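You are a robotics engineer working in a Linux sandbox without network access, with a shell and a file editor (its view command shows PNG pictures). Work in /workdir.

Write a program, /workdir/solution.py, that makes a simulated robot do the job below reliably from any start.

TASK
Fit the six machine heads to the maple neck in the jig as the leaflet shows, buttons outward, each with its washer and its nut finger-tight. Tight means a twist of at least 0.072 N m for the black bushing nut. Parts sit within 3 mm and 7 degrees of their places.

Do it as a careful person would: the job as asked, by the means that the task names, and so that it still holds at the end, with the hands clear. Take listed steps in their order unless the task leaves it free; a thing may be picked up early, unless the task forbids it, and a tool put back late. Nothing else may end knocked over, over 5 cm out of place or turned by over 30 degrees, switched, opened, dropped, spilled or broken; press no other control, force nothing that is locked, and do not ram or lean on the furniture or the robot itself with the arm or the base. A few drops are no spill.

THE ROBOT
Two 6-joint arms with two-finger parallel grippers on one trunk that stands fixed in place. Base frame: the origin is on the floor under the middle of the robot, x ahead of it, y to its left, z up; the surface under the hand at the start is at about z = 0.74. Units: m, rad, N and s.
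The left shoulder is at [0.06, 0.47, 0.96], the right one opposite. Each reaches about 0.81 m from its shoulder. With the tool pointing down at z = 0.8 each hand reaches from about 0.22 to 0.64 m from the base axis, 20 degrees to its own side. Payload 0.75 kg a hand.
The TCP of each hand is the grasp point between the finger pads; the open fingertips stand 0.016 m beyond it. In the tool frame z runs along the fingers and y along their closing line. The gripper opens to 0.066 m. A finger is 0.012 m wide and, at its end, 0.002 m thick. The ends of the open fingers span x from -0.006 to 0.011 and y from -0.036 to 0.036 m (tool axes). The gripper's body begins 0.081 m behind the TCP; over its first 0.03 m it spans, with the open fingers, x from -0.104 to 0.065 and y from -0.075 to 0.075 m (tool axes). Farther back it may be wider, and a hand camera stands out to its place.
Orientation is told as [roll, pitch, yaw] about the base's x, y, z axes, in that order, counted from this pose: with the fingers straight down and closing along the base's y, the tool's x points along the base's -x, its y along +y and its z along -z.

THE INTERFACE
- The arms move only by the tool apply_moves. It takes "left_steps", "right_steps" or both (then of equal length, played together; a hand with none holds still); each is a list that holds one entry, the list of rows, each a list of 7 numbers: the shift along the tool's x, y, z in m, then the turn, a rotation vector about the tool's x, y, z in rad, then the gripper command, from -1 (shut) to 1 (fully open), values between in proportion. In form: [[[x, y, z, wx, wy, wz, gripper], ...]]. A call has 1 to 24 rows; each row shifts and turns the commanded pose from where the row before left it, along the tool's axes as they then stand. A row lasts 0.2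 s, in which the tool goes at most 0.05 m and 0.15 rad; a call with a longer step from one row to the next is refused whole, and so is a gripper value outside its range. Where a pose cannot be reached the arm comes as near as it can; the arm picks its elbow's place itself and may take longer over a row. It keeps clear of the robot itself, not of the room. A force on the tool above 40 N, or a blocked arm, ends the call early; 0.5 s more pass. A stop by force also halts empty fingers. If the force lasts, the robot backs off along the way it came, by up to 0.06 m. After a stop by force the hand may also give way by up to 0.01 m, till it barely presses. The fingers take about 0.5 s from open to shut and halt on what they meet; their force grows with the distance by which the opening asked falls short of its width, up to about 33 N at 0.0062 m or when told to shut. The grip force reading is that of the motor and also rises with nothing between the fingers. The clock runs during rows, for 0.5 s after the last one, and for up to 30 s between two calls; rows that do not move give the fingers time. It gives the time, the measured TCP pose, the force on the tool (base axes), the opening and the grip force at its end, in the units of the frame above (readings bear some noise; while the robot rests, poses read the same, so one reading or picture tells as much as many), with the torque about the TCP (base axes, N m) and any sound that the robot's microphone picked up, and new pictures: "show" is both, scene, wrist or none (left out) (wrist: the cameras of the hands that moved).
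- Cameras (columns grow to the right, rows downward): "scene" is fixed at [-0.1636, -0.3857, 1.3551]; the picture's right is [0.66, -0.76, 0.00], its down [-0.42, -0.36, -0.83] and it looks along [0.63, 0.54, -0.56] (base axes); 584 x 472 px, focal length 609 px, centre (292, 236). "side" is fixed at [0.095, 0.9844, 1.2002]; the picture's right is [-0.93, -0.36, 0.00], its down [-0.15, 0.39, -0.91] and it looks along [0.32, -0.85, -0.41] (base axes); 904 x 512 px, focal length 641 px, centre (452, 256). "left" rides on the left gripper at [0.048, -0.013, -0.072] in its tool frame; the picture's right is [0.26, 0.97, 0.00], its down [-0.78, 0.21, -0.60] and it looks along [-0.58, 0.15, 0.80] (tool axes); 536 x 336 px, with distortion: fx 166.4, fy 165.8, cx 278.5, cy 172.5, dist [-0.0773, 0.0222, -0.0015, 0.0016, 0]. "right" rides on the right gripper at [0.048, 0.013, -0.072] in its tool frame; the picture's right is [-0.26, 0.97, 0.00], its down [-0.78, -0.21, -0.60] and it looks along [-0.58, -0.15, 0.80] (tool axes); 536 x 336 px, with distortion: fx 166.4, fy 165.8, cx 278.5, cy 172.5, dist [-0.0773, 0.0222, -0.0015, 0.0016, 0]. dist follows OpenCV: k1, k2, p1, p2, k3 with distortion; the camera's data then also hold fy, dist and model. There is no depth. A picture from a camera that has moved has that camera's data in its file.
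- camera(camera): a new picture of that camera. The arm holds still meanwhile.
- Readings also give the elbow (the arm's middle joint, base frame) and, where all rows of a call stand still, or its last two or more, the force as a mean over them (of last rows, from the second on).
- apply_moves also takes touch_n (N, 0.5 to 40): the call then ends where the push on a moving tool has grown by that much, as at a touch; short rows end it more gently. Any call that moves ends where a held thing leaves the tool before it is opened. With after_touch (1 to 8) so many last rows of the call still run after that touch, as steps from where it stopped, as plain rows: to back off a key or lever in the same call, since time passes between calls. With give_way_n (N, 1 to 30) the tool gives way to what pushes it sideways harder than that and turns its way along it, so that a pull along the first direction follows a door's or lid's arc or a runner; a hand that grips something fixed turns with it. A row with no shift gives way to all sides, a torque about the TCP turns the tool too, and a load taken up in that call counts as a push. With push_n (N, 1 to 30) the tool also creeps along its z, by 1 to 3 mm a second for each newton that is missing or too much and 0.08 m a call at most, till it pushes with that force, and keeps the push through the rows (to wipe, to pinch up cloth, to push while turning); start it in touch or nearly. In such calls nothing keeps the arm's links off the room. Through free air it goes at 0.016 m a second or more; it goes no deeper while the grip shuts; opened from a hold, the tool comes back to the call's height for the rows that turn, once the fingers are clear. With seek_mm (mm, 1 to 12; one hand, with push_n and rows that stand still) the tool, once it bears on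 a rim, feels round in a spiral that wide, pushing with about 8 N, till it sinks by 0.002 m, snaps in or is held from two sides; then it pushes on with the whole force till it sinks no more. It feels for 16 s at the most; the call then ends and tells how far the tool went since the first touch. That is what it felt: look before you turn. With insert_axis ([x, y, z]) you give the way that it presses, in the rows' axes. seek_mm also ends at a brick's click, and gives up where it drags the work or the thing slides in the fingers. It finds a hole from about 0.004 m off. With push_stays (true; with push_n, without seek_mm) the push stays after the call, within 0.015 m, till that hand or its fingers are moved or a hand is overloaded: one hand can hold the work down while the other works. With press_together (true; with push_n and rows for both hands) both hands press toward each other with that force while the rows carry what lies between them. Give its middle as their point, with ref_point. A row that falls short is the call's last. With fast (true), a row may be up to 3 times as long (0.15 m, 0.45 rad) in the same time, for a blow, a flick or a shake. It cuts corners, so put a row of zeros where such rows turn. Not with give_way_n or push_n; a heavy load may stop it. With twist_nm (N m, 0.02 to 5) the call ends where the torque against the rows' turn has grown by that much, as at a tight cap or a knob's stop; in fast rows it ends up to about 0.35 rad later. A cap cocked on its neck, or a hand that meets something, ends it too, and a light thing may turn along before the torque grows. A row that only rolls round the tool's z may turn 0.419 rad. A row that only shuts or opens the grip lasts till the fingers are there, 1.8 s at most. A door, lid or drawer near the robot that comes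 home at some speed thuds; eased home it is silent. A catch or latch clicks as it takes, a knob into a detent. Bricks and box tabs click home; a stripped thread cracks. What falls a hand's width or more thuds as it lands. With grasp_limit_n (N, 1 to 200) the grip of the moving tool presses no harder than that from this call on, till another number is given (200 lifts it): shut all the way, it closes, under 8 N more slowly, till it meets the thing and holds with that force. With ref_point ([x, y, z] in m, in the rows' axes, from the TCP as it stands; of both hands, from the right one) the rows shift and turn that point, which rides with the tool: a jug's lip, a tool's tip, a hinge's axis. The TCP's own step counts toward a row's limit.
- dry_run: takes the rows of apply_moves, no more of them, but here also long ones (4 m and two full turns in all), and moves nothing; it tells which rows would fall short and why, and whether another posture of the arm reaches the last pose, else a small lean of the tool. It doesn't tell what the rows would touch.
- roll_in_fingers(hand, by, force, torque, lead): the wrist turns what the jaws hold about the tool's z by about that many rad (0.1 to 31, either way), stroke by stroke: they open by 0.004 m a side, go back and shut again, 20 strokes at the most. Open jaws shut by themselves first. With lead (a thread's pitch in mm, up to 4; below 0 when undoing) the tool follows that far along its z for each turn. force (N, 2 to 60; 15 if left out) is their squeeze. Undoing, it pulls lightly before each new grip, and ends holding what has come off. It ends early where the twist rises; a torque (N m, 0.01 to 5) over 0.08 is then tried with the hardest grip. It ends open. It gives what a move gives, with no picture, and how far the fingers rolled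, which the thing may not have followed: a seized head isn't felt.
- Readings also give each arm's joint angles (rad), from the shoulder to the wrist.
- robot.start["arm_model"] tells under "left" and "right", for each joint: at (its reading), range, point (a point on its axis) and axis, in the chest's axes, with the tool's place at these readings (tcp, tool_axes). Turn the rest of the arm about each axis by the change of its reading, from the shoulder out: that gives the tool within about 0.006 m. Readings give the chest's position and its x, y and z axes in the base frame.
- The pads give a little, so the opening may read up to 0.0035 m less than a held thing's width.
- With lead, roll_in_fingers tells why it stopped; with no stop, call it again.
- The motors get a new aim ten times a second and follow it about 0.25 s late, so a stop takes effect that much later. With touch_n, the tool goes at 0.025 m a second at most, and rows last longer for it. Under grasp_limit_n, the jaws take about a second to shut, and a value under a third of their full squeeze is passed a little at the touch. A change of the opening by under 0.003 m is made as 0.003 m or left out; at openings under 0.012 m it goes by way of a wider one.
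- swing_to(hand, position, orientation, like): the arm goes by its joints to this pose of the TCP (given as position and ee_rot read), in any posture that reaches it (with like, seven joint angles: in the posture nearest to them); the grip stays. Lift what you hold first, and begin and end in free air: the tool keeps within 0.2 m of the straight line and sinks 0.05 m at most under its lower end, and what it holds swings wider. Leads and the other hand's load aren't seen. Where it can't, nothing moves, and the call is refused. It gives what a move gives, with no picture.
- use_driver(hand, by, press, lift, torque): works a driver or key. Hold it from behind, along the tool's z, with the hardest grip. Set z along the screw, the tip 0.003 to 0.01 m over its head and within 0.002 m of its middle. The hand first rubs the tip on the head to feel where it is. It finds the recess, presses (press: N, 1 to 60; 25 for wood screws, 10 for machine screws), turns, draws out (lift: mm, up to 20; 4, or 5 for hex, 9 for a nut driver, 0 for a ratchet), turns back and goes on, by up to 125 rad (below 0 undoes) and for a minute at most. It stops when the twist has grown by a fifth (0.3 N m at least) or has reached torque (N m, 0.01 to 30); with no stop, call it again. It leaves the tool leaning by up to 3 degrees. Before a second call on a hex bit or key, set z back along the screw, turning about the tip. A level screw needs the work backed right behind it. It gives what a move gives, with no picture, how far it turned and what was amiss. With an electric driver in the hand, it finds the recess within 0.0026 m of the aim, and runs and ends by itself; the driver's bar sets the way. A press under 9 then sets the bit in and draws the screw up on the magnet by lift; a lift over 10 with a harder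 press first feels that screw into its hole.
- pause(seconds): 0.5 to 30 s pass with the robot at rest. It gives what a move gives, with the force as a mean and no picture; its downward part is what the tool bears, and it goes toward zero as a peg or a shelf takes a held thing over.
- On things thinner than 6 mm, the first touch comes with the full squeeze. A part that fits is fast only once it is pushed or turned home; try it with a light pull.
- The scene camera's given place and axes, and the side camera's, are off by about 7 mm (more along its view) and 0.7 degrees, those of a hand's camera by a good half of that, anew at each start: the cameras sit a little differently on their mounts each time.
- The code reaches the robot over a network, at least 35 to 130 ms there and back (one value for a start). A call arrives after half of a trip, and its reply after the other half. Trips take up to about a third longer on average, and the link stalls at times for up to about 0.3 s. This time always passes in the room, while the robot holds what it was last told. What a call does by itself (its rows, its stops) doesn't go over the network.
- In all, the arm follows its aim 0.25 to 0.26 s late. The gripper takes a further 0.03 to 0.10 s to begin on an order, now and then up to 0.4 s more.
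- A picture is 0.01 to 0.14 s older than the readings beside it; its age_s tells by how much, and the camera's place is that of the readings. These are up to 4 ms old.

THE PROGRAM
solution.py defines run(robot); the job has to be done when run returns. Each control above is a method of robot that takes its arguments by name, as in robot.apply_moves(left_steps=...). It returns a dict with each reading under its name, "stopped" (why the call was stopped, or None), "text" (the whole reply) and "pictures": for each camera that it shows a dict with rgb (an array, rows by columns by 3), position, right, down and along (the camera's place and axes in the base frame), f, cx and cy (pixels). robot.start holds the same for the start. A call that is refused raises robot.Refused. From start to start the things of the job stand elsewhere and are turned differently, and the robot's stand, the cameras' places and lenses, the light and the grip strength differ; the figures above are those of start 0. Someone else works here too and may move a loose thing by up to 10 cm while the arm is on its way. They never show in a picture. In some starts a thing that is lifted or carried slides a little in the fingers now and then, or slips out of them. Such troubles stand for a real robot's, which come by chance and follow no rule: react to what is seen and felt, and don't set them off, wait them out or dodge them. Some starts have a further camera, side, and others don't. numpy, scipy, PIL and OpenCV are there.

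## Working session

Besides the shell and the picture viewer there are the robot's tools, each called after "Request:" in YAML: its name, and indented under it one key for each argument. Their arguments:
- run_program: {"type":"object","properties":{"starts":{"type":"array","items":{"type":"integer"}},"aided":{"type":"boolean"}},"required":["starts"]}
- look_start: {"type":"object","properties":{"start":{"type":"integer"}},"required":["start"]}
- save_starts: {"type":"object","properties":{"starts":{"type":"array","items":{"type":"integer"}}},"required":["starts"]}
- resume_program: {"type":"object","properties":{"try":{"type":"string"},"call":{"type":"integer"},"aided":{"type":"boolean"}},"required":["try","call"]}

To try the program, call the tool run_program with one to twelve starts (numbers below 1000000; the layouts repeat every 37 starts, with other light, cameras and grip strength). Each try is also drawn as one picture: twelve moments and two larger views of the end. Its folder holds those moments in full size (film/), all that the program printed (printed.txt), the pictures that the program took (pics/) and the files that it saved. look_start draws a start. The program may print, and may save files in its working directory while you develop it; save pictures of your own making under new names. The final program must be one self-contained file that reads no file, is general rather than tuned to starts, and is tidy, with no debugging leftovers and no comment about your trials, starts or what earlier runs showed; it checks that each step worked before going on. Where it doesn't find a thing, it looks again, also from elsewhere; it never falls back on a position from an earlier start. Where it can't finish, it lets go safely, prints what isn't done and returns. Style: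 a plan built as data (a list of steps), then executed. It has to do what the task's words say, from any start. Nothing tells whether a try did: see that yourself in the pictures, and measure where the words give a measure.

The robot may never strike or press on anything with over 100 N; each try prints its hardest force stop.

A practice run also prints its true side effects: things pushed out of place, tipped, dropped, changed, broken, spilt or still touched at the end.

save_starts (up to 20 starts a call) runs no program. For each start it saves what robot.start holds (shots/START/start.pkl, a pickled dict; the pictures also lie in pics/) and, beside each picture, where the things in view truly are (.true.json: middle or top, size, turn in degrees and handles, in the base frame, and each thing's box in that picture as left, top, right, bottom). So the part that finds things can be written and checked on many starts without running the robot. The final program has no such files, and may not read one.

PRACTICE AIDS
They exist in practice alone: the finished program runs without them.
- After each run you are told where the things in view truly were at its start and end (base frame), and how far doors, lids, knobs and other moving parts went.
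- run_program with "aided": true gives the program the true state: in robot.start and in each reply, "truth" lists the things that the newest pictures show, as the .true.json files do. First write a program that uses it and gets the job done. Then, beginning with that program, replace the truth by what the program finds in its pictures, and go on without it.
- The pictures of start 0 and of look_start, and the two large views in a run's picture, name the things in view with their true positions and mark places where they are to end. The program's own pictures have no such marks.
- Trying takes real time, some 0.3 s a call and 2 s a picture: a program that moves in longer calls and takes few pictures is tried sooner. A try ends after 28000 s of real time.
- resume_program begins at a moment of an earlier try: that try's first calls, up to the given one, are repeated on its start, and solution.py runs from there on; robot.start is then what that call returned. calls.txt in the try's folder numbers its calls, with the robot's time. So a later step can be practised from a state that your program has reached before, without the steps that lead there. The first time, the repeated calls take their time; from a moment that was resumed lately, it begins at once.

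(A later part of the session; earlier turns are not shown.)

```bash
cd /workdir && cat src/c_view.py src/d_parts.py
```

```text
# ------------------------------------------------------------------------------------------------ cameras

def finger_corners(width, side, length=0.025):
    """The corners of a finger's end piece, in the frame of the fingertips."""
    corners = []
    for back in (0.0, length):
        inner, outer = width / 2 + 0.095 * back, width / 2 + 1.65 * MM + 0.438 * back
        corners += [[x, side * y, -back] for y in (inner, outer) for x in (4.93 * MM + 0.203 * back, -4.93 * MM - 0.351 * back)]
    return np.array(corners)


def sample(image, pixels):
    if image.ndim == 3:
        return np.stack([sample(layer, pixels) for layer in np.moveaxis(image, -1, 0)], -1)
    return map_coordinates(image, [pixels[..., 1], pixels[..., 0]], order=1, cval=np.nan)


class View:
    """A picture from a hand's camera, with the pose from which it was taken."""

    def __init__(self, picture, arm):
        self.rgb = np.asarray(picture["rgb"])
        self.focal = np.array([picture["f"], picture.get("fy", picture["f"])])
        self.centre = np.array([picture["cx"], picture["cy"]]) - 0.5
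        self.dist = np.array(picture.get("dist", np.zeros(5)), float)
        self.arm, self.q, self.width = arm, arm.q.copy(), arm.width
        self.locate()

    def locate(self):
        self.pose = self.arm.camera_pose(self.q, self.arm.errors, self.arm.base)
        self.tips = self.arm.pose_at(self.q)

    @property
    @functools.lru_cache(maxsize=6)
    def tones(self):
        """Channels in which black, white, bare metal and maple stand out from the bench; a mirror may have any colour."""
        colours = self.rgb + np.float32(12)
        red, green, blue = np.moveaxis(colours, -1, 0)
        return {"black": red, "white": blue, "steel": blue / red, "maple": (red + green) / 2, "mirror": colours}

    def clear(self):
        """1 where the fingers are not in the way, else 0."""
        mask = np.ones(self.rgb.shape[:2], np.uint8)
        for side in (-1, 1):
            shape = np.vstack([finger_corners(self.width, side, back) for back in (0.02, 0.045, 0.07)])
            cv2.fillConvexPoly(mask, cv2.convexHull(self.project(apply(self.tips, shape)).astype(np.int32)), 0)
        mask[int(0.8 * len(mask)):] = 0
        return cv2.erode(mask, np.ones((5, 5), np.uint8))

    def sees(self, points):
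        ahead = (points - self.pose[:3, 3]) @ self.pose[:3, 2] > 0.02
        return ahead & (np.nan_to_num(sample(self.clear, self.project(points))) > 0.5)

    def project(self, points, pose=None):
        pose = self.pose if pose is None else pose
        local = (np.asarray(points, float) - pose[:3, 3]) @ pose[:3, :3]
        depth = np.maximum(local[..., 2], 1e-4)
        x, y = np.clip(local[..., 0] / depth, -9, 9), np.clip(local[..., 1] / depth, -9, 9)
        k1, k2, p1, p2, k3 = self.dist
        r2 = x * x + y * y
        scale = 1 + r2 * (k1 + r2 * (k2 + r2 * k3))
        bent = [x * scale + 2 * p1 * x * y + p2 * (r2 + 2 * x * x), y * scale + p1 * (r2 + 2 * y * y) + 2 * p2 * x * y]
        return np.clip(np.stack(bent, -1) * self.focal + self.centre, -5000, 5000)

    def from_above(self, image, xs, ys, height):
        """`image` as it lies on a level plane; rows go with `xs` and columns with `ys`."""
        x, y = np.meshgrid(xs, ys, indexing="ij")
        pixels = self.project(np.stack([x, y, np.full_like(x, height)], -1)).astype(np.float32)
        return cv2.remap(image, pixels[..., 0], pixels[..., 1], cv2.INTER_LINEAR)

    def across(self, points, tangents, outward, pose=None):
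        """Where edges of a model lie in the picture, and their outward normals there."""
        pixels = self.project(points, pose)
        way = self.project(points + 1e-4 * tangents, pose) - pixels
        normals = np.c_[way[:, 1], -way[:, 0]] / (np.linalg.norm(way, axis=1, keepdims=True) + 1e-12)
        return pixels, normals * np.sign(np.sum((self.project(points + 1e-4 * outward, pose) - pixels) * normals, 1))[:, None]


def edges(image, pixels, normals, span, sign=1):
    """Near each pixel, the steepest fall of `image` along its normal (`sign` -1: rise; 0: change of colour).

    Gives the places found, the values before and after them, and which of them are sound.
    """
    steps = np.arange(-span - 2, span + 2.01, 0.25)
    values = sample(image, pixels[:, None] + steps[None, :, None] * normals[:, None])
    sound = np.isfinite(values).reshape(len(pixels), -1).all(1)
    values = np.nan_to_num(values)
    slope = gaussian_filter1d(values, 2.5, axis=1, order=1)
    fall = -sign * slope if sign else np.linalg.norm(slope, axis=-1)
    each, peak = np.arange(len(pixels)), fall[:, 8:-8].argmax(1) + 8
    before, top, after = fall[each, peak - 1], fall[each, peak], fall[each, peak + 1]
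    offset = steps[peak] + 0.25 * np.clip(0.5 * (before - after) / np.minimum(before - 2 * top + after, -1e-9), -1, 1)
    sound &= (top >= before) & (top >= after) & (top > 0)
    return pixels + offset[:, None] * normals, values[each, peak - 7], values[each, peak + 7], sound


def refine(misses, start, prior, softness, rounds=3):
    """Robust Gauss-Newton. `prior` is (centre, spread) of the parameters; gives them and their information."""
    values, (centre, spread) = np.array(start, float), prior
    for _ in range(rounds):
        miss = misses(values)
        slopes = np.array([(misses(values + step) - miss) / 1e-6 for step in 1e-6 * np.eye(len(values))]).T
        weighted = slopes.T / (1 + (miss / softness) ** 2) / softness ** 2
        information = weighted @ slopes + np.diag(1 / np.square(spread))
        values -= np.linalg.solve(information, weighted @ miss + (values - centre) / np.square(spread))
    return values, information


# ------------------------------------------------------------------------------- the plate and calibration

PLATE_SIZE, PLATE_TOP, POCKET_SIZE = np.array([0.090, 0.140]), 0.016, np.array([0.025, 0.021])
POCKETS = [np.array([x, y, 0.0]) for x in (0.024, -0.024) for y in (-0.042, 0.0, 0.042)]


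def rectangle(centre, size, count, margin):
    """Points on the sides of a level rectangle, with their outward normals."""
    points, normals = [], []
    for axis, sign, share in itertools.product((0, 1), (-1, 1), np.linspace(-1, 1, count)):
        normal, offset = np.zeros(3), np.zeros(3)
        normal[axis], offset[1 - axis] = sign, share * (size[1 - axis] / 2 - margin)
        points.append(centre + offset + normal * size[axis] / 2)
        normals.append(normal)
    return np.array(points), np.array(normals)


def plate_edges():
    rim = rectangle(np.zeros(3), PLATE_SIZE, 24, 7 * MM)
    holes = [rectangle(pocket, POCKET_SIZE, 6, 3 * MM) for pocket in POCKETS]
    points = np.vstack([rim[0], *[hole[0] for hole in holes]]) + PLATE_TOP * UP
    return points, np.vstack([rim[1], *[-hole[1] for hole in holes]])


def spot_plate(view, xs, ys):
    """Search the stretch of bench `xs` by `ys` for the plate; gives the match's score and the plate's frame."""
    step = xs[1] - xs[0]
    flat = view.from_above(view.tones["white"] / np.percentile(view.tones["white"], 99.5), xs, ys, PLATE_TOP)
    flat = np.maximum(flat, 0.3).astype(np.float32) + np.indices(flat.shape).sum(0).astype(np.float32) % 2 * 0.02
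    rows, columns = int(0.056 / step), int(0.08 / step)
    grid = np.stack(np.meshgrid(np.arange(-rows, rows + 1), np.arange(-columns, columns + 1), indexing="ij"), -1) * step
    best = (0.0, None)
    for yaw, scale in itertools.product(np.arange(-12, 13, 4) * DEG, (0.93, 1.0, 1.07)):
        local = grid @ rot_z(yaw)[:2, :2] / scale
        white = (np.abs(local) < PLATE_SIZE / 2).all(-1)
        for pocket in POCKETS:
            white &= ~(np.abs(local - pocket[:2]) < POCKET_SIZE / 2).all(-1)
        pattern = cv2.GaussianBlur(white.astype(np.float32), (0, 0), 2 * MM / step)
        _, score, _, (j, i) = cv2.minMaxLoc(cv2.matchTemplate(flat, pattern, cv2.TM_CCOEFF_NORMED))
        if score > best[0]:
            best = (score, frame([xs[i + rows], ys[j + columns], 0], rot_z(yaw)))
    return best


def fit_plate(view, pose, spans=(6, 4, 3, 2, 2)):
    """The camera's pose from the plate's edges, with its information matrix; None if too few edges fit."""
    points, outward = plate_edges()
    for span in spans:
        pixels, normals = view.across(points, np.cross(outward, UP), outward, pose)
        found, inside, outside, sound = edges(view.tones["white"] - 12, pixels, normals, span)
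        white = np.percentile(inside, 80)
        sound &= (inside > 0.7 * white) & (outside < 0.7 * inside) & (outside > 0.15 * white)
        if sound.sum() < 50:
            return None

        def misses(x):
            return np.sum((view.project(points[sound], pose @ twist(x)) - found[sound]) * normals[sound], 1) + x[6]

        spread = np.r_[[0.02] * 3, [0.01 * (7 - span)] * 3, 0.3]
        change, information = refine(misses, np.zeros(7), (np.zeros(7), spread), span / 5)
        agreeing = np.sum(np.abs(misses(change)) < 0.4)
        pose = pose @ twist(change)
    if agreeing < max(50, 0.7 * sound.sum()):
        return None
    return pose, np.linalg.inv(np.linalg.inv(information)[:6, :6] + np.diag(np.r_[[0.15 * MM] * 3, [1e-3] * 3] ** 2))


def fit_fingers(views):
    """The camera's place on the hand, from the outline of the fingers, with its information matrix."""
    arm = views[0].arm
    mount, values = inverse(TCP_TO_TIPS) @ arm.mount, np.r_[arm.errors[6:12], 0]
    for span in (4, 3, 2, 2):
        pose, outlines = mount @ twist(values), []
        for view, side in itertools.product(views, (-1, 1)):
            corners = finger_corners(view.width, side)
            hull = cv2.convexHull(view.project(corners, pose).astype(np.float32), returnPoints=False).ravel()
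            for i, j in zip(hull, np.roll(hull, -1)):
                if min(i, j) < 4:
                    points = np.linspace(corners[i], corners[j], 14)[1:-1]
                    tangents = np.tile(unit(corners[j] - corners[i]), (12, 1))
                    pixels, normals = view.across(points, tangents, points - corners.mean(0), pose)
                    found, inside, outside, sound = edges(view.rgb.max(2).astype(np.float32), pixels, normals, span, -1)
                    sound &= (inside < 85) & (outside - inside > 45)
                    outlines.append((points[sound], found[sound], normals[sound]))
        points, found, normals = map(np.vstack, zip(*outlines))

        def misses(x):
            return np.sum((views[0].project(points, mount @ twist(x)) - found) * normals, 1) + x[6]

        values, information = refine(misses, values, (np.zeros(7), np.r_[[0.01] * 3, [0.02] * 3, 0.1]), span / 5)
    spread = np.linalg.inv(information)[:6, :6] + np.diag(np.r_[[0.15 * MM] * 3, [2e-3] * 3] ** 2)
    return values[:6], np.linalg.inv(spread)


ERROR_SPREAD = np.r_[[0.015] * 3, [0.04] * 3, [6 * MM] * 3, [0.008] * 3, [0.7 * MM] * 3, [0.006, 0.006, 0.001]]


def calibrate(arms, sightings, mounts):
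    """Fit the jig's place and both arms' errors to the `sightings` of the plate and the `mounts` seen."""
    roots = [np.linalg.cholesky(information).T for _, _, information in sightings]

    def unpack(x):
        return inverse(frame(x[:3], rot_z(x[3]))), {arm: x[4 + 18 * i:22 + 18 * i] for i, arm in enumerate(arms)}

    def misses(x):
        base, errors = unpack(x)
        parts = [root @ untwist(inverse(pose) @ view.arm.camera_pose(view.q, errors[view.arm], base))
                 for root, (view, pose, _) in zip(roots, sightings)]
        parts += [np.linalg.cholesky(information).T @ (errors[arm][6:12] - mount) for arm, (mount, information) in mounts.items()]
        return np.concatenate([*parts, *[errors[arm] / ERROR_SPREAD for arm in arms], [(x[2] - BENCH_Z) / (2 * MM)]])

    jig = inverse(arms[0].base)
    start = np.concatenate([jig[:3, 3], [heading_of(jig[:, 0])], *[arm.errors for arm in arms]])
    for softness in (30.0, 3.0):
        start, _ = refine(misses, start, (start, np.ones(len(start))), softness)
    base, errors = unpack(start)
    for arm in arms:
        arm.base, arm.errors = base, errors[arm]



# ------------------------------------------------------------------------------------------ the small parts

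Piece = namedtuple("Piece", "corners tone hole", defaults=(None, False))
Kind = namedtuple("Kind", "name pieces period radius height")
SIGN = {"black": -1, "white": 1, "steel": 1, "maple": 1, "mirror": 0}


def prism(outline, *heights):
    return np.array([[x, y, z] for z in heights for x, y in outline]) * MM


def ring(radius, count=16):
    return [radius * along(angle)[:2] for angle in np.arange(count) * 2 * np.pi / count]


def rounded(x0, x1, half, radius):
    return [[(x0 + x1) / 2 + np.sign(x) * ((x1 - x0) / 2 - radius) + x, np.sign(y) * (half - radius) + y]
            for x, y in np.array(ring(radius, 12)) @ rot_z(15 * DEG)[:2, :2]]


def head_pieces(sunk=0.4):
    return [Piece(prism(rounded(-10, 14, 10, 2.5), sunk, 11.8), "black"),
            Piece(prism(rounded(26.6, 42, 10.7, 7), 7.5, 9.9), "white"),
            Piece(prism([[14, -2], [14, 2], [27, -2], [27, 2]], 6.7, 10.7)),
            Piece(prism(ring(4.5), 12, 35.5), "steel"),
            Piece(prism(ring(3.0), 35.5, 46.5))]


BUTTON = np.array([34.3, 0, 8.7]) * MM
HEAD = Kind("machine head", head_pieces(), 2 * np.pi, 17 * MM, 47 * MM)
WASHER = Kind("washer", [Piece(prism(ring(8.7, 30), 1.8), "mirror"), Piece(prism(ring(4.9, 20), 1.8), "mirror", True)], 0, 9 * MM, 2 * MM)
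NUT = Kind("nut", [Piece(prism(ring(8.08, 6), 0, 7), "black")], np.pi / 3, 8.1 * MM, 7 * MM)
HINT_HEIGHTS = {HEAD.name: 8 * MM, WASHER.name: 1 * MM, NUT.name: 3.5 * MM}
RAIL_X, RAIL_Y, RAIL_HALF, RAIL_TOP = -0.165, (-0.108, 0.188), 5 * MM, 8 * MM


@dataclass(eq=False)
class Part:
    """A part's frame has its origin on its axis and underside; a head's x points to its button."""
    kind: Kind
    pose: np.ndarray
    quality: float = 0.0
    floor: float = 0.0              # the height of what it lies on

    @property
    def place(self):
        return self.pose[:3, 3]

    @property
    def yaw(self):
        return heading_of(self.pose[:, 0])

    @property
    def leans(self):
        return self.pose[2, 2] < np.cos(15 * DEG)


def outlines(view, pieces, pose, hidden_by=()):
    """For each piece with a tone: the points of its visible silhouette, their pixels and the normals there."""
    corners = [apply(pose, piece.corners) for piece in pieces] + list(hidden_by)
    flat = [view.project(points) for points in corners]
    hulls = [cv2.convexHull(pixels.astype(np.float32), returnPoints=False).ravel() for pixels in flat]
    covers = [pixels[hull].astype(np.float32) for pixels, hull in zip(flat, hulls)]
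    hollow = [piece.hole for piece in pieces] + [False] * len(hidden_by)
    for index, piece in enumerate(pieces):
        if piece.tone is None:
            continue
        hull = hulls[index]
        sides = flat[index][np.roll(hull, -1)] - flat[index][hull]
        ends = np.r_[0, np.cumsum(np.linalg.norm(sides, axis=1) + 1e-9)]
        spots = np.linspace(0, ends[-1], int(np.clip(ends[-1] / 2, 12, 60)), endpoint=False)
        side = np.searchsorted(ends, spots, "right") - 1
        share = ((spots - ends[side]) / np.diff(ends)[side])[:, None]
        points = piece.corners[hull][side] * (1 - share) + piece.corners[np.roll(hull, -1)][side] * share
        normals = unit(np.c_[sides[side, 1], -sides[side, 0]] + 1e-12) * (-1 if piece.hole else 1)
        pixels, shown = view.project(apply(pose, points)), view.sees(apply(pose, points))
        for other, cover in enumerate(covers):
            if other != index and not hollow[other] and not (piece.hole and other < len(pieces)):
                shown &= np.array([cv2.pointPolygonTest(cover, pixel, True) for pixel in pixels.tolist()]) < -1.5
        if shown.any():
            yield piece.tone, points[shown], pixels[shown], normals[shown]


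def contrast(tone, inside, outside):
    if not SIGN[tone]:
        return np.nan_to_num(np.linalg.norm((inside - outside) / (inside + outside + 1e-9), axis=-1))
    return np.nan_to_num(SIGN[tone] * (inside - outside) / (inside + outside + 1e-9))


def seek(view, part, radius, yaws=(0.0,), hidden_by=()):
    """Slide and turn the part's silhouette over the picture; gives the best contrast and the pose for it."""
    steps = np.arange(-radius, radius + 1e-9, max(MM, radius / 12))
    shifts = np.array([[x, y, 0] for x in steps for y in steps if np.hypot(x, y) <= radius + 1e-9])
    slides = (view.project(part.place + shifts) - view.project(part.place))[:, None]
    best = (-1.0, part.pose)
    for yaw in yaws:
        pose, scores = frame(part.place, rot_z(yaw) @ part.pose[:3, :3]), []
        for tone, _, pixels, normals in outlines(view, part.kind.pieces, pose, hidden_by):
            inside, outside = (sample(view.tones[tone], pixels + way * normals + slides) for way in (-1.3, 1.8))
            scores.append(np.tanh(contrast(tone, inside, outside) / 0.2))
        if scores:
            score = np.hstack(scores).sum(1) / max(12, sum(each.shape[1] for each in scores))
            best = max(best, (score.max(), shifted(pose, shifts[score.argmax()])), key=lambda each: each[0])
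    return best


ON_BENCH = np.r_[5 * MM, 5 * MM, 0.5 * MM, 0.002, 0.002, 0.2]
ANY_WAY = np.r_[5 * MM, 5 * MM, 5 * MM, 0.3, 0.3, 0.3]


def fit_part(views, part, spread, spans=(3, 2, 1.5, 1), hidden_by=(), axes=np.eye(3), trace=outlines):
    """The part's pose from its silhouettes. `spread` is the doubt of each shift and turn along `axes`."""
    def posed(x):
        return frame(part.place + axes @ x[:3], rot(axes @ x[3:6]) @ part.pose[:3, :3])

    values, spread = np.zeros(6 + len(SIGN)), np.r_[spread, [0.25] * len(SIGN)]
    for span in spans:
        marks, expected = [], 0
        for view in views:
            for tone, points, pixels, normals in trace(view, part.kind.pieces, posed(values), hidden_by):
                found, inside, outside, sound = edges(view.tones[tone], pixels, normals, span, SIGN[tone])
                sound &= contrast(tone, inside, outside) > 0.07
                marks.append((view, points[sound], found[sound], normals[sound], 6 + list(SIGN).index(tone)))
                expected += len(points)
        if sum(len(mark[1]) for mark in marks) < 8:
            return Part(part.kind, part.pose, 0.0, part.floor)

        def misses(x):
            pose = posed(x)
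            return np.concatenate([np.sum((view.project(apply(pose, points)) - found) * normals, 1) + x[bias]
                                   for view, points, found, normals, bias in marks])

        values, _ = refine(misses, values, (0 * values, spread), max(0.5, span / 3), rounds=2)
    return Part(part.kind, posed(values), np.sum(np.abs(misses(values)) < 0.7) / max(expected, 14), part.floor)


def hints(view, xs, ys):
    """Spots in the stretch of bench `xs` by `ys` that look like a nut, a washer or a head's button."""
    step, ys = xs[1] - xs[0], ys[np.abs(ys - view.pose[1, 3]) < 0.28]
    if len(ys) < 20:
        return
    grid = np.stack(np.meshgrid(xs, ys, [0.0], indexing="ij"), -1)[:, :, 0]
    rays = grid - view.pose[:3, 3]
    usable = (view.from_above(view.clear, xs, ys, 0.0) > 0) & (unit(rays)[..., 2] < -0.55) & (np.linalg.norm(rays, axis=-1) < 0.33)
    usable = cv2.erode((usable & (rays @ view.pose[:3, 2] > 0.02)).astype(np.uint8), np.ones((17, 17), np.uint8))

    def around(tone, height, radius):
        flat = cv2.GaussianBlur(view.from_above(view.tones[tone], xs, ys, height * MM), (0, 0), 0.7 * MM / step)
        return np.array([np.roll(flat, np.round(offset * MM / step).astype(int), (0, 1)) for offset in ring(radius, 12)])

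    def standing_out(tone, inside, outside):
        return np.sort(contrast(tone, inside, outside), 0)[2:7].mean(0)

    metal, surround = around("steel", 1, 7), around("steel", 4, 13)
    wood = np.median(surround, 0) < 0.87
    colourless = contrast("steel", around("steel", 8, 4.5).mean(0), np.median(surround, 0)) > 0.06
    for kind, least, score in [(NUT, 0.2, standing_out("black", around("black", 3.5, 5.5), around("black", 3.5, 13))),
                               (WASHER, 0.06, standing_out("steel", metal, np.maximum(surround, around("steel", 1, 1)))),
                               (HEAD, 0.18, standing_out("white", around("white", 8, 4.5), around("white", 8, 15)) * colourless)]:
        score = score * usable * wood
        for i, j in np.argwhere((score > least) & (score == cv2.dilate(score, np.ones((13, 13), np.uint8)))):
            yield score[i, j], kind, np.array([xs[i], ys[j], 0.0])


def good_views(views, place, count=3):
    """The views that have `place` close by, from above and clear of the fingers."""
    def merit(view):
        ray = view.pose[:3, 3] - place
        return ray[2] / (ray @ ray)
    around = place + prism(ring(11, 6), 4)
    return sorted((view for view in views if view.sees(around).all() and merit(view) > 1.6), key=merit, reverse=True)[:count]


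def resting_places(view, kind, spot, ground):
    """Where the line of sight to the hint at `spot` meets the bench or something that a part may lie on."""
    ray = view.pose[:3, 3] - spot - HINT_HEIGHTS[kind.name] * UP
    for floor in ground.floors:
        place = spot + ray * floor / ray[2]
        if ground.top(place)[0] - MM < floor < ground.top(place, 1)[0] + MM:
            yield place


def identify(views, kind, place):
    """The part of this kind that best explains the hint at `place`."""
    if kind is HEAD:
        yaws = np.arange(0, 360, 10) * DEG
        bodies = np.array([place - rot_z(yaw) @ (BUTTON * [1, 0, 0]) for yaw in yaws])
        darkness = [np.nan_to_num(sample(views[0].tones["black"], views[0].project(body + rot_z(yaw) @ [8 * MM, 0, 0] + prism(ring(5), 9))),
                                  nan=255).mean() for body, yaw in zip(bodies, yaws)]
        guesses = [Part(HEAD, frame(bodies[i], rot_z(yaws[i]))) for i in np.argsort(darkness)[:6]]
    else:
        guesses = [Part(kind, frame(place, rot_z(yaw))) for yaw in ((0.0, 0.35, 0.7) if kind is NUT else (0.0,))]
    score, pose = max((seek(views[0], guess, 3 * MM) for guess in guesses), key=lambda each: each[0])
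    if score < 0.3:
        return Part(kind, pose)
    part = fit_part(views, Part(kind, pose), ON_BENCH * [1, 1, 3, 1, 1, 1])
    return Part(kind, part.pose, part.quality, place[2])


def leaning_washer(views, y, side):
    """The washer that best fits leaning on this `side` of the rail near `y`."""
    def posed(angle):
        return frame([RAIL_X + side * (RAIL_HALF + RAIL_TOP / np.tan(angle) - 8.7 * MM * np.cos(angle)), y, 8.7 * MM * np.sin(angle)], rot_y(side * angle))

    score, pose = max((seek(views[0], Part(WASHER, posed(angle * DEG)), 4 * MM) for angle in (30, 37, 44, 52)), key=lambda each: each[0])
    return fit_part(views, Part(WASHER, pose), np.r_[2 * MM, 4 * MM, MM, 0.03, 0.1, 0.1]) if score > 0.3 else Part(WASHER, pose)


def find_parts(views, xs, ys, ground):
    """All heads, washers and nuts that the views show in the stretch of bench `xs` by `ys`."""
    tried, parts = [], []
    found = [(*hint, view) for view in views for hint in hints(view, xs, ys)]
    for _, kind, spot, view in sorted(found, key=lambda hint: -hint[0]):
        for place in resting_places(view, kind, spot, ground):
            seen_by = good_views(views, place)
            if seen_by and not any(kind is other and np.linalg.norm(place - known) < 6 * MM for other, known in tried):
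                tried.append((kind, place))
                parts.append(identify(seen_by, kind, place))
                if kind is WASHER and abs(place[0] - RAIL_X) < 18 * MM and RAIL_Y[0] < place[1] < RAIL_Y[1]:
                    parts += [leaning_washer(seen_by, place[1], side) for side in (-1, 1)]
    kept = []
    for part in sorted(parts, key=lambda part: (part.kind is not HEAD, 0.05 * part.leans - part.quality)):
        taken = [(other.place, 0.8 * other.kind.radius) for other in kept]
        taken += [(apply(other.pose, BUTTON), 8 * MM) for other in kept if other.kind is HEAD]
        if part.quality > 0.62 and all(np.hypot(*(part.place - spot)[:2]) > radius + 4 * MM for spot, radius in taken):
            kept.append(part)
    return kept
```

```bash
cd /workdir && cat src/d_partsneck.py src/e_cell.py src/f_plan.py
```

```text
# ------------------------------------------------------------------------------------------------ the neck

HEADSTOCK = np.array([[-21.5, 103], [-24, 82], [-37, 62], [-36.5, -70], [-12, -92], [36.5, -78], [37, 62], [24, 82], [21.5, 103]])
FRETBOARD = np.array([[-27.5, 570], [-21, 106], [21, 106], [27.5, 570]])
DOTS = np.array([[0, 753 - 648 * 1.0297 / 2 ** (fret / 12)] for fret in (3, 5, 7, 9, 15, 17, 19, 21)])
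HOLES = np.array([[x, y] for x in (22, -22) for y in (-42, 0, 42)])
HEADSTOCK_TOP, FRETBOARD_TOP = 14 * MM, 26 * MM
NECK = Kind("neck", [Piece(prism(HEADSTOCK[2:7], 0, 14)), Piece(prism(HEADSTOCK[[0, 1, 2, 6, 7, 8]], 0, 14))]
            + [Piece(prism([[x, y + more] for x in (-27, 27) for more in (0, 47.2)], 0, 28)) for y in np.arange(99, 560, 47.2)], 2 * np.pi, 0.33, 28 * MM)


def border(corners, spacing):
    """Points along a polygon that runs counter-clockwise, with their outward normals."""
    points, normals = [], []
    for a, b in zip(corners, corners[1:]):
        count = max(1, int(np.linalg.norm(b - a) / spacing))
        points += [a + (b - a) * share for share in (np.arange(count) + 0.5) / count]
        normals += [unit(np.array([b[1] - a[1], a[0] - b[0], 0]))] * count
    return prism(points, 0), np.array(normals)


@functools.cache
def neck_edges():
    def circles(centres, radius, way):
        points = prism([centre + offset for centre in centres for offset in ring(radius, 12)], 0)
        return points, np.tile(prism(ring(way / MM, 12), 0), (len(centres), 1))

    return [("maple", HEADSTOCK_TOP, HEADSTOCK_TOP, *circles(HOLES, 5.0, -1)),
            ("white", FRETBOARD_TOP, FRETBOARD_TOP, *circles(DOTS, 3.0, 1)),
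            ("maple", HEADSTOCK_TOP, HEADSTOCK_TOP, *border(HEADSTOCK[1:8], 6)),
            ("black", FRETBOARD_TOP, FRETBOARD_TOP - 6 * MM, *border(FRETBOARD[[2, 3, 0, 1]], 9))]


def neck_outlines(view, _, pose, hidden_by=(), reach=1.0):
    """Like `outlines`, for the holes, the headstock's rim and the fretboard's sides up to `reach` along the neck."""
    for tone, top, bottom, points, outward in neck_edges():
        outward, rays = outward @ pose[:3, :3].T, view.pose[:3, 3] - apply(pose, points)
        points = points + np.where(np.sum(outward * rays, 1) > 0, bottom, top)[:, None] * UP
        shown = view.sees(apply(pose, points)) & (points[:, 1] < reach) & (rays[:, 2] / np.sum(rays ** 2, 1) > 1.6)
        if shown.any():
            yield tone, points[shown], *view.across(apply(pose, points[shown]), np.cross(outward[shown], pose[:3, 2]), outward[shown])


def headstock_pattern(local):
    """How bright the headstock, its holes and the fretboard's start look at these places."""
    x, y = local[..., 0] / MM, local[..., 1] / MM + 20
    near, far = (np.interp(y, *HEADSTOCK[side].T[::-1]) for side in (slice(4, None, -1), slice(4, None)))
    holes = np.min([np.hypot(x - a, y - b) for a, b in HOLES], 0) < 5
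    return np.where((x > near) & (x < far) & (y < 105), np.where(holes, -0.5, 1.0), 0.0) - ((np.abs(x) < 22) & (y >= 105))


def spot_neck(views, xs, ys):
    """Search the stretch of bench `xs` by `ys` for the headstock; gives the best match's score and the neck's pose."""
    step, best = xs[1] - xs[0], (0.0, None)
    rows, columns = int(0.06 / step), int(0.125 / step)
    grid = np.stack(np.meshgrid(np.arange(-rows, rows + 1), np.arange(-columns, columns + 1), indexing="ij"), -1) * step
    flats = [np.where(view.from_above(view.clear, xs, ys, HEADSTOCK_TOP), np.log(view.from_above(view.tones["maple"], xs, ys, HEADSTOCK_TOP) + 1), np.nan)
             for view in views]
    flats = [np.nan_to_num(flat, nan=np.nanmedian(flat)).astype(np.float32) for flat in flats if np.isfinite(flat).mean() > 0.1]
    for yaw in np.arange(-30, 31, 3) * DEG:
        pattern = cv2.GaussianBlur(headstock_pattern(grid @ rot_z(yaw)[:2, :2]).astype(np.float32), (0, 0), 1.5 * MM / step)
        for flat in flats:
            _, score, _, (j, i) = cv2.minMaxLoc(cv2.matchTemplate(flat + np.indices(flat.shape).sum(0).astype(np.float32) % 2 * 0.05, pattern, cv2.TM_CCOEFF_NORMED))
            if score > best[0]:
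                best = (score, frame([xs[i + rows], ys[j + columns], 0], rot_z(yaw)) @ frame([0, -20 * MM, 0]))
    return best


def fit_neck(views, pose, spread):
    """The neck's pose from its edges, working outward from the headstock."""
    for reach, spans in ((0.15, (4, 3)), (0.3, (4, 3)), (1.0, (4, 3, 2, 1.5))):
        neck = fit_part(views, Part(NECK, pose), spread, spans, axes=pose[:3, :3], trace=functools.partial(neck_outlines, reach=reach))
        pose = neck.pose
    return neck


NECK_TIP, NECK_BALANCE, NECK_WEIGHT = -0.092, 0.265, 6.3


def lying(point, toward, at=0.0):
    """The neck's pose with its underside running from `point`, which lies `at` along it, toward `toward`."""
    length = unit(np.subtract(toward, point))
    width = unit(np.cross(length, UP))
    return frame(point - at * length, np.array([width, length, np.cross(width, length)]).T)
# ---------------------------------------------------------------------------------------------- the cell

TRAVEL_HEIGHT, HOVER = 0.115, 0.03


class Cell:
    """Both arms, calibrated against the jig, and their ways across the bench."""

    def __init__(self, robot):
        self.robot = robot
        self.arms = [Arm(robot, "left"), Arm(robot, "right")]
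        self.sightings, self.mounts, self.parked = [], {}, set()
        self.views = []

    def other(self, arm):
        return self.arms[1 - self.arms.index(arm)]

    def nearer(self, place):
        return min(self.arms, key=lambda arm: np.linalg.norm(place - arm.root))

    def park(self, arm):
        if arm not in self.parked:
            self.travel(arm, frame(arm.root * [1, 1, 0] + [0.3, -0.1 * np.sign(arm.shoulder[1]), 0.26], hand_axes(0.0)), yields=False)
            self.parked.add(arm)

    def rise(self, arm, height):
        """Straight up, drawing in toward the shoulder where the arm's reach asks for it."""
        pose = arm.pose
        if pose[2, 3] < height - 5 * MM:
            first = shifted(pose, min(HOVER, height - pose[2, 3]) * UP)
            arm.move(self.within_reach(arm, first, 0.02), self.within_reach(arm, shifted(pose, (height - pose[2, 3]) * UP)), stride=0.02)

    @staticmethod
    def within_reach(arm, pose, slack=-0.02):
        inward = unit((arm.root - pose[:3, 3]) * [1, 1, 0])
        for way in np.arange(0, 0.1, MM):
            if arm.solve(shifted(pose, way * inward), slack) is not None:
                return shifted(pose, way * inward)
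        return pose

    def travel(self, arm, goal, height=TRAVEL_HEIGHT, yields=True, **options):
        """Up, across by the joints and down to `goal`; the other arm makes room first."""
        if yields:
            self.park(self.other(arm))
        self.parked.discard(arm)
        self.rise(arm, height)
        above = self.within_reach(arm, shifted(goal, max(0.0, height - goal[2, 3]) * UP))
        path = arm.arc(arm.joints_for(above), height - 5 * MM)
        if goal[2, 3] < height:
            path += path[-1:] + arm.line([goal], 0.02, start=path[-1])
        if arm.follow(path, **options):
            raise Setback(f"the {arm.side} arm was stopped on its way: {arm.reply['stopped']}")

    def vantage(self, arm, target, distance, swing=0.0, tilt=0.0, aside=0.0):
        """A reachable pose from which the camera has `target` clear of the fingers."""
        sight = unit(np.array([-0.2, aside, 1.0]))
        heading = heading_of(target - arm.root)
        options = itertools.product(np.arange(tilt, 49 * DEG, 3 * DEG), (1.0, 0.75, 0.5, 0.25, 0.0), np.arange(0, 0.2, 0.015))
        for lean, share, back in sorted(options, key=lambda o: o[0] + abs(swing) * (1 - o[1]) + 8 * o[2]):
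            axes = hand_axes(heading + swing * share, lean)
            camera = target - axes @ sight * (distance + back)
            pose = frame(camera - axes @ (arm.mount[:3, 3] - TCP_TO_TIPS[:3, 3]), axes)
            pose[2, 3] = max(pose[2, 3], 0.075)
            if arm.solve(pose) is not None:
                return pose
        raise Setback(f"the {arm.side} camera cannot look at {np.round(target, 3)}")

    def snap(self, arm, pose, **options):
        self.travel(arm, pose, rest=3, look=True, **options)
        return arm.seen()

    def find_jig(self):
        """Look over the bench until the plate is seen, and move the frame's origin under it."""
        for (x, tilt), (arm, y) in itertools.product([(0.36, 8), (0.44, 22), (0.3, 0)], zip(self.arms[::-1], (-0.12, 0.12))):
            view = self.snap(arm, frame([x, y, 0.25], hand_axes(0.0, tilt * DEG)))
            score, plate = spot_plate(view, np.arange(0.25, 0.8, 2 * MM), np.arange(-0.4, 0.4, 2 * MM))
            if score > 0.75 and fit_plate(view, inverse(plate) @ view.pose):
                for each in self.arms:
                    each.base = inverse(plate) @ each.base
                return
        raise Setback("the jig's plate is not in sight")

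    def sight_plate(self, view, doubt):
        """Add the view to the calibration if it shows the plate within `doubt` of where it is expected."""
        score, plate = spot_plate(view, np.arange(-0.06 - doubt, 0.06 + doubt, 2 * MM), np.arange(-0.084 - doubt, 0.084 + doubt, 2 * MM))
        fit = fit_plate(view, inverse(plate) @ view.pose) if score > 0.6 else None
        if fit:
            self.sightings.append((view, *fit))
        return bool(fit)

    def calibrate(self):
        looks = [(0.26, 0, 10, 0.0, 66), (0.22, 70, 5, 0.0, 40), (0.27, 35, 35, -0.2, 20), (0.20, 0, 0, 0.15, 66),
                 (0.24, -35, 35, 0.2, 30), (0.22, -75, 5, 0.0, 50), (0.30, -50, 20, -0.2, 14), (0.20, 10, 42, 0.0, 66)]
        self.sightings, self.views = [], []
        for arm in self.arms[::-1]:
            views = []
            for distance, swing, tilt, aside, opening in looks:
                arm.opening = opening * MM
                views.append(self.snap(arm, self.vantage(arm, PLATE_TOP * UP, distance, swing * DEG, tilt * DEG, aside), height=0.075))
            if sum(self.sight_plate(view, 0.03) for view in views) < 5:
                raise Setback(f"the {arm.side} camera does not make out the plate")
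            self.mounts[arm] = fit_fingers(views)
            self.views += views
        calibrate(self.arms, self.sightings, self.mounts)
        for view in self.views:
            view.locate()

    def look_at(self, place, distance=0.21, swing=0.0, arm=None):
        arm = arm or self.nearer(place)
        arm.opening = FULL_OPENING
        return self.snap(arm, self.vantage(arm, np.asarray(place, float), distance, swing), height=0.1)



# ------------------------------------------------------------------------------------------ choosing grips

def slab(x0, x1, y0, y1, top):
    return np.array([[x, y, top] for x in (x0, x1) for y in (y0, y1)])


BOARD_TOP, POCKET_FLOOR, REST_TOP, REST_FRONT, REST_BACK = 8 * MM, 12 * MM, 24 * MM, 0.515, 0.56
WASHER_SEAT, NUT_SEAT, THREAD_START, ROUND_POST, POST_TOP = 38 * MM, 40 * MM, 46.2 * MM, 53.5 * MM, 59 * MM
FIXTURES = [slab(-0.043, 0.043, 0.07, 0.572, BOARD_TOP),       # the jig's board,
            slab(-0.051, 0.051, -0.077, 0.077, PLATE_TOP),     # its pocket plate
            slab(-0.041, 0.041, REST_FRONT, REST_BACK, REST_TOP),          # and its heel rest
            slab(RAIL_X - RAIL_HALF, RAIL_X + RAIL_HALF, *RAIL_Y, RAIL_TOP),       # the rail along the bench's front
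            slab(-0.25, 0.3, 0.695, 0.84, 0.04)]               # the parts of another job


class Ground:
    """How high things stand on the bench, widened by a narrow, a fair and a wide margin."""
    STEP, CORNER, SHAPE = 1.5 * MM, np.array([-0.5, -0.45]), (580, 880)
    MARGINS, PRICES = (1.5 * MM, 4.5 * MM, 9 * MM), (np.inf, 2.5, 0.6)

    def __init__(self, blocks):
        heights, self.floors = np.zeros(self.SHAPE, np.float32), (0.0, RAIL_TOP, PLATE_TOP, WASHER_SEAT)
        for block in sorted(blocks, key=lambda block: block[:, 2].max()):
            cv2.fillConvexPoly(heights, cv2.convexHull(self.cells(block)[:, ::-1].copy()), float(block[:, 2].max()))
        sizes = [2 * round(margin / self.STEP) + 1 for margin in self.MARGINS]
        self.levels = [heights] + [cv2.dilate(heights, cv2.getStructuringElement(cv2.MORPH_ELLIPSE, (size, size))) for size in sizes]

    def cells(self, points):
        return np.clip(np.round((points[:, :2] - self.CORNER) / self.STEP), 0, np.array(self.SHAPE) - 1).astype(np.int32)

    def top(self, points, widened=0):
        return self.levels[widened][tuple(self.cells(np.atleast_2d(points)).T)]

    def crowding(self, points, floor=0.0):
        """The price of having the hand's `points` near things that stand out above `floor`."""
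        cells = tuple(self.cells(points).T)
        for level, margin, price in zip(self.levels[1:], self.MARGINS, self.PRICES):
            if (level[cells] > np.maximum(floor + MM, points[:, 2] - min(0.6 * margin, 2.5 * MM))).any():
                return price
        return 0.0


@functools.cache
def hand_points(*openings):
    """Points on the fingers, the gripper's face and the camera, in the frame of the fingertips."""
    points = [[x, y, -0.093] for x in np.linspace(-0.107, 0.063, 18) for y in np.linspace(-0.076, 0.076, 16)]
    points += [[0.055, y, -0.084] for y in np.linspace(-0.035, 0.035, 8)]
    for opening, side, back in itertools.product(openings, (-1, 1), np.array([0, 3, 7, 12, 18, 25, 33, 42, 52, 64, 78]) * MM):
        a, b, c, d = finger_corners(opening, side, back)[4:]
        count = 3 + int(back / 0.012)
        points += [*np.linspace(a, b, count), *np.linspace(c, d, count), *np.linspace(a, c, count)[1:-1], *np.linspace(b, d, count)[1:-1]]
    return np.array(points)


Grip = namedtuple("Grip", "opening width force lowest")
GRIPS = {HEAD.name: Grip(24 * MM, 7.8 * MM, 200, 15.5 * MM), WASHER.name: Grip(27 * MM, 16.2 * MM, 12, 0.0), NUT.name: Grip(25 * MM, 13.3 * MM, 20, 0.0)}
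HEADINGS, TILTS = np.arange(0, 360, 7.5) * DEG, np.arange(0, 49, 6) * DEG
TIP_HALF = 4.93 * MM


def grip_pose(kind, place, heading, tilt):
    """The fingertips' pose for taking a part that stands at `place`. Flat parts are taken with the tips' low corners."""
    back = TIP_HALF * {HEAD.name: 0.0, NUT.name: min(1.0, tilt / (40 * DEG)), WASHER.name: min(0.75, tilt / (24 * DEG))}[kind.name]
    lift = GRIPS[kind.name].lowest + TIP_HALF * np.sin(tilt)
    return frame(place + lift * UP + back * np.cos(tilt) * along(heading), hand_axes(heading, tilt))


def strain(arm, pose):
    """How badly the arm is placed for fine work at `pose`."""
    q = arm.solve(pose)
    if q is None or arm.solve(shifted(pose, HOVER * UP)) is None:
        return np.inf
    return 5 * max(0.0, 0.7 - q[2]) + 8 * max(0.0, q[1] - 1.08) + 3 * max(0.0, 0.5 - q[4]) + 0.1 * abs(q[5]) + 0.1 * abs(q[3]) + 4 * max(0.0, abs(q[5]) - 2.7)


def grip_costs(arm, kind, place, ground):
    """The cost of each tilt (rows) and heading (columns) of the hand at a part that stands at `place`."""
    grip, costs = GRIPS[kind.name], np.full((len(TILTS), len(HEADINGS)), np.inf)
    if np.hypot(*(place - arm.root)[:2]) < 0.79:
        points = hand_points(grip.opening, grip.width)
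        for (i, tilt), (j, heading) in itertools.product(enumerate(TILTS), enumerate(HEADINGS)):
            pose = grip_pose(kind, place, heading, tilt)
            cost = strain(arm, pose)
            if cost < np.inf:
                costs[i, j] = cost + ground.crowding(apply(pose, points), place[2]) + 2.0 * tilt ** 2 + 0.5 * tilt
    return costs


def foothold(part):
    """The place at which the part is taken: a washer that leans on the rail is taken clear of the rail."""
    x, y, _ = part.place
    return np.array([RAIL_X + np.sign(x - RAIL_X) * 13.5 * MM if part.leans and part.kind is WASHER else x, y, part.floor])


def taking_costs(arm, part, ground):
    """Like `grip_costs`; at a flat part both fingertips have to find something to stand on."""
    place, costs = foothold(part), grip_costs(arm, part.kind, foothold(part), ground)
    if part.kind is not HEAD:
        sideways = np.array([along(heading + np.pi / 2) for heading in HEADINGS]) * GRIPS[part.kind.name].opening / 2
        costs[:, np.minimum(ground.top(place + sideways, 1), ground.top(place - sideways, 1)) < part.floor - MM] += 6.0
        costs += (part.leans or part.floor > 0) * 3.0 * TILTS[:, None] + part.leans * 8.0 * np.abs(np.sin(HEADINGS))
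    return costs


Carry = namedtuple("Carry", "cost arm part tilt heading turn target")
Carry.__doc__ = "Take `part` with `arm` at this `tilt` and `heading`, `turn` the hand about the vertical and put the part at the place `target`."


def best_carry(arm, part, taking, target, leaving):
    """Join the costs of `taking` the part and of `leaving` it at the pose `target`; only a head has to keep to its yaw."""
    if part.kind is NUT:
        taking = np.where(np.abs(wrap(HEADINGS - part.yaw, NUT.period)) <= HEADINGS[1] / 2 + 1e-9, taking, np.inf)
    if part.kind is HEAD:
        turn = heading_of(target[:, 0]) - part.yaw
        leaving = np.roll(leaving, -int(round(turn / HEADINGS[1])), axis=1)
        costs = taking + np.maximum(leaving, (np.roll(leaving, 1, axis=1) + np.roll(leaving, -1, axis=1)) / 2)
    else:
        costs = taking + leaving.min(1, keepdims=True)
    i, j = np.unravel_index(costs.argmin(), costs.shape)
    if part.kind is not HEAD:
        turn = HEADINGS[leaving[i].argmin()] - HEADINGS[j]
    return Carry(costs[i, j], arm, part, TILTS[i], HEADINGS[j], turn, target[:3, 3])


def stroke_costs(costs, steps):
    """From the `costs` of single poses, those of clockwise strokes over so many `steps`, by the heading at which they start."""
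    return np.max([np.roll(costs, step, axis=1) for step in range(steps + 1)], axis=0)


def cheapest(options):
    return min(options, key=lambda option: option[0])


def neck_hold(spot, pitch, roll):
    """The fingertips' pose on the neck, in its frame: leaning by `pitch` toward the headstock and by `roll` across."""
    height = max(9 * MM, 1.5 * MM + 32 * MM * np.sin(roll) + TIP_HALF * np.sin(pitch))
    return frame([(19 * MM - height) * np.tan(roll), spot, height], rot_y(-roll) @ hand_axes(-np.pi / 2, pitch))


def best_hold(arm, ground, spots, pitches, course):
    """The hold that suits all of the neck's `course`: (pose, where along the neck it is propped, whether it rises)."""
    def cost(spot, pitch, roll):
        hold, total = neck_hold(spot, pitch, roll), 0.5 * pitch + 6 * roll ** 2 + roll
        for pose, prop, rises in course:
            tips = pose @ hold
            q = arm.solve(tips)
            if q is None:
                return np.inf
            torque = 15 * wrist_reach(q) + borne(spot, prop) * np.hypot(*(tips[:3, 3] - arm.root)[:2])
            total += (min(strain(arm, tips), 6) + min(ground.crowding(apply(tips, hand_points(0.05))), 30)) / len(course)
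            total += 2 * max(0.0, torque - (10.6 if rises else 11.6)) ** 2
        return total

    options = itertools.product(spots, pitches * DEG, np.arange(0, 25, 3) * DEG)
    price, choice = min((cost(*option), option) for option in options)
    if price == np.inf:
        raise Setback("the neck is out of reach")
    log('hold', round(price, 2), choice[0], round(choice[1] / DEG), round(choice[2] / DEG))
    return neck_hold(*choice)


def borne(spot, prop):
    """The part of the neck's weight that a hand at `spot` bears while the neck is propped at `prop`."""
    return NECK_WEIGHT * (NECK_BALANCE - prop) / (spot - prop)


NECK_SHIFT, HEEL_LANE, OVER_POSTS = 0.12, 0.095, 0.076


def heel_course(neck):
    """The neck's way while its heel is drawn along the jig and laid on the rest; the headstock trails on the bench."""
    length = 0.6
    tip = apply(neck, [0, NECK_TIP, 0]) * [1, 1, 0]
    heel, end = apply(neck, [0, NECK_TIP + length, 0]) * [1, 1, 0], NECK_SHIFT + NECK_TIP + length - 0.012
    beside = max(heel[1], end - 0.035)
    course = [(neck, NECK_TIP, False)]
    for goal in np.array([[min(heel[0], HEEL_LANE + 0.02), heel[1], 0.008], [HEEL_LANE, beside, 0.010], [HEEL_LANE, beside, 0.048],
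                          [-0.018, end, 0.048], [-0.018, end, 0.027]]):
        for point in np.linspace(heel, goal, 12):
            tip = (point - length * unit(point - tip)) * [1, 1, 0]
        course.append((lying(tip, goal, NECK_TIP), NECK_TIP, goal[2] > 0.04))
        heel = goal
    return course


def headstock_course(neck):
    """The neck's way from beside the plate to over the posts, while its heel slides on the rest."""
    x, y, z = neck[:3, 3]
    prop = apply(neck, [0, (REST_BACK - y) / neck[1, 1], 0]) * [1, 1, 0] + REST_TOP * UP
    out = max(x, 0.094)
    return [(neck, REST_FRONT - y, False), (lying([out, y, z + 2 * MM], prop + 2 * MM * UP), REST_FRONT - y, False),
            (lying([out, y, OVER_POSTS], prop), REST_BACK - y, True), (lying([0, y, OVER_POSTS], prop), REST_BACK - y, True),
            (lying([0, 0, OVER_POSTS], [0, REST_BACK, REST_TOP]), REST_BACK, False)]
```

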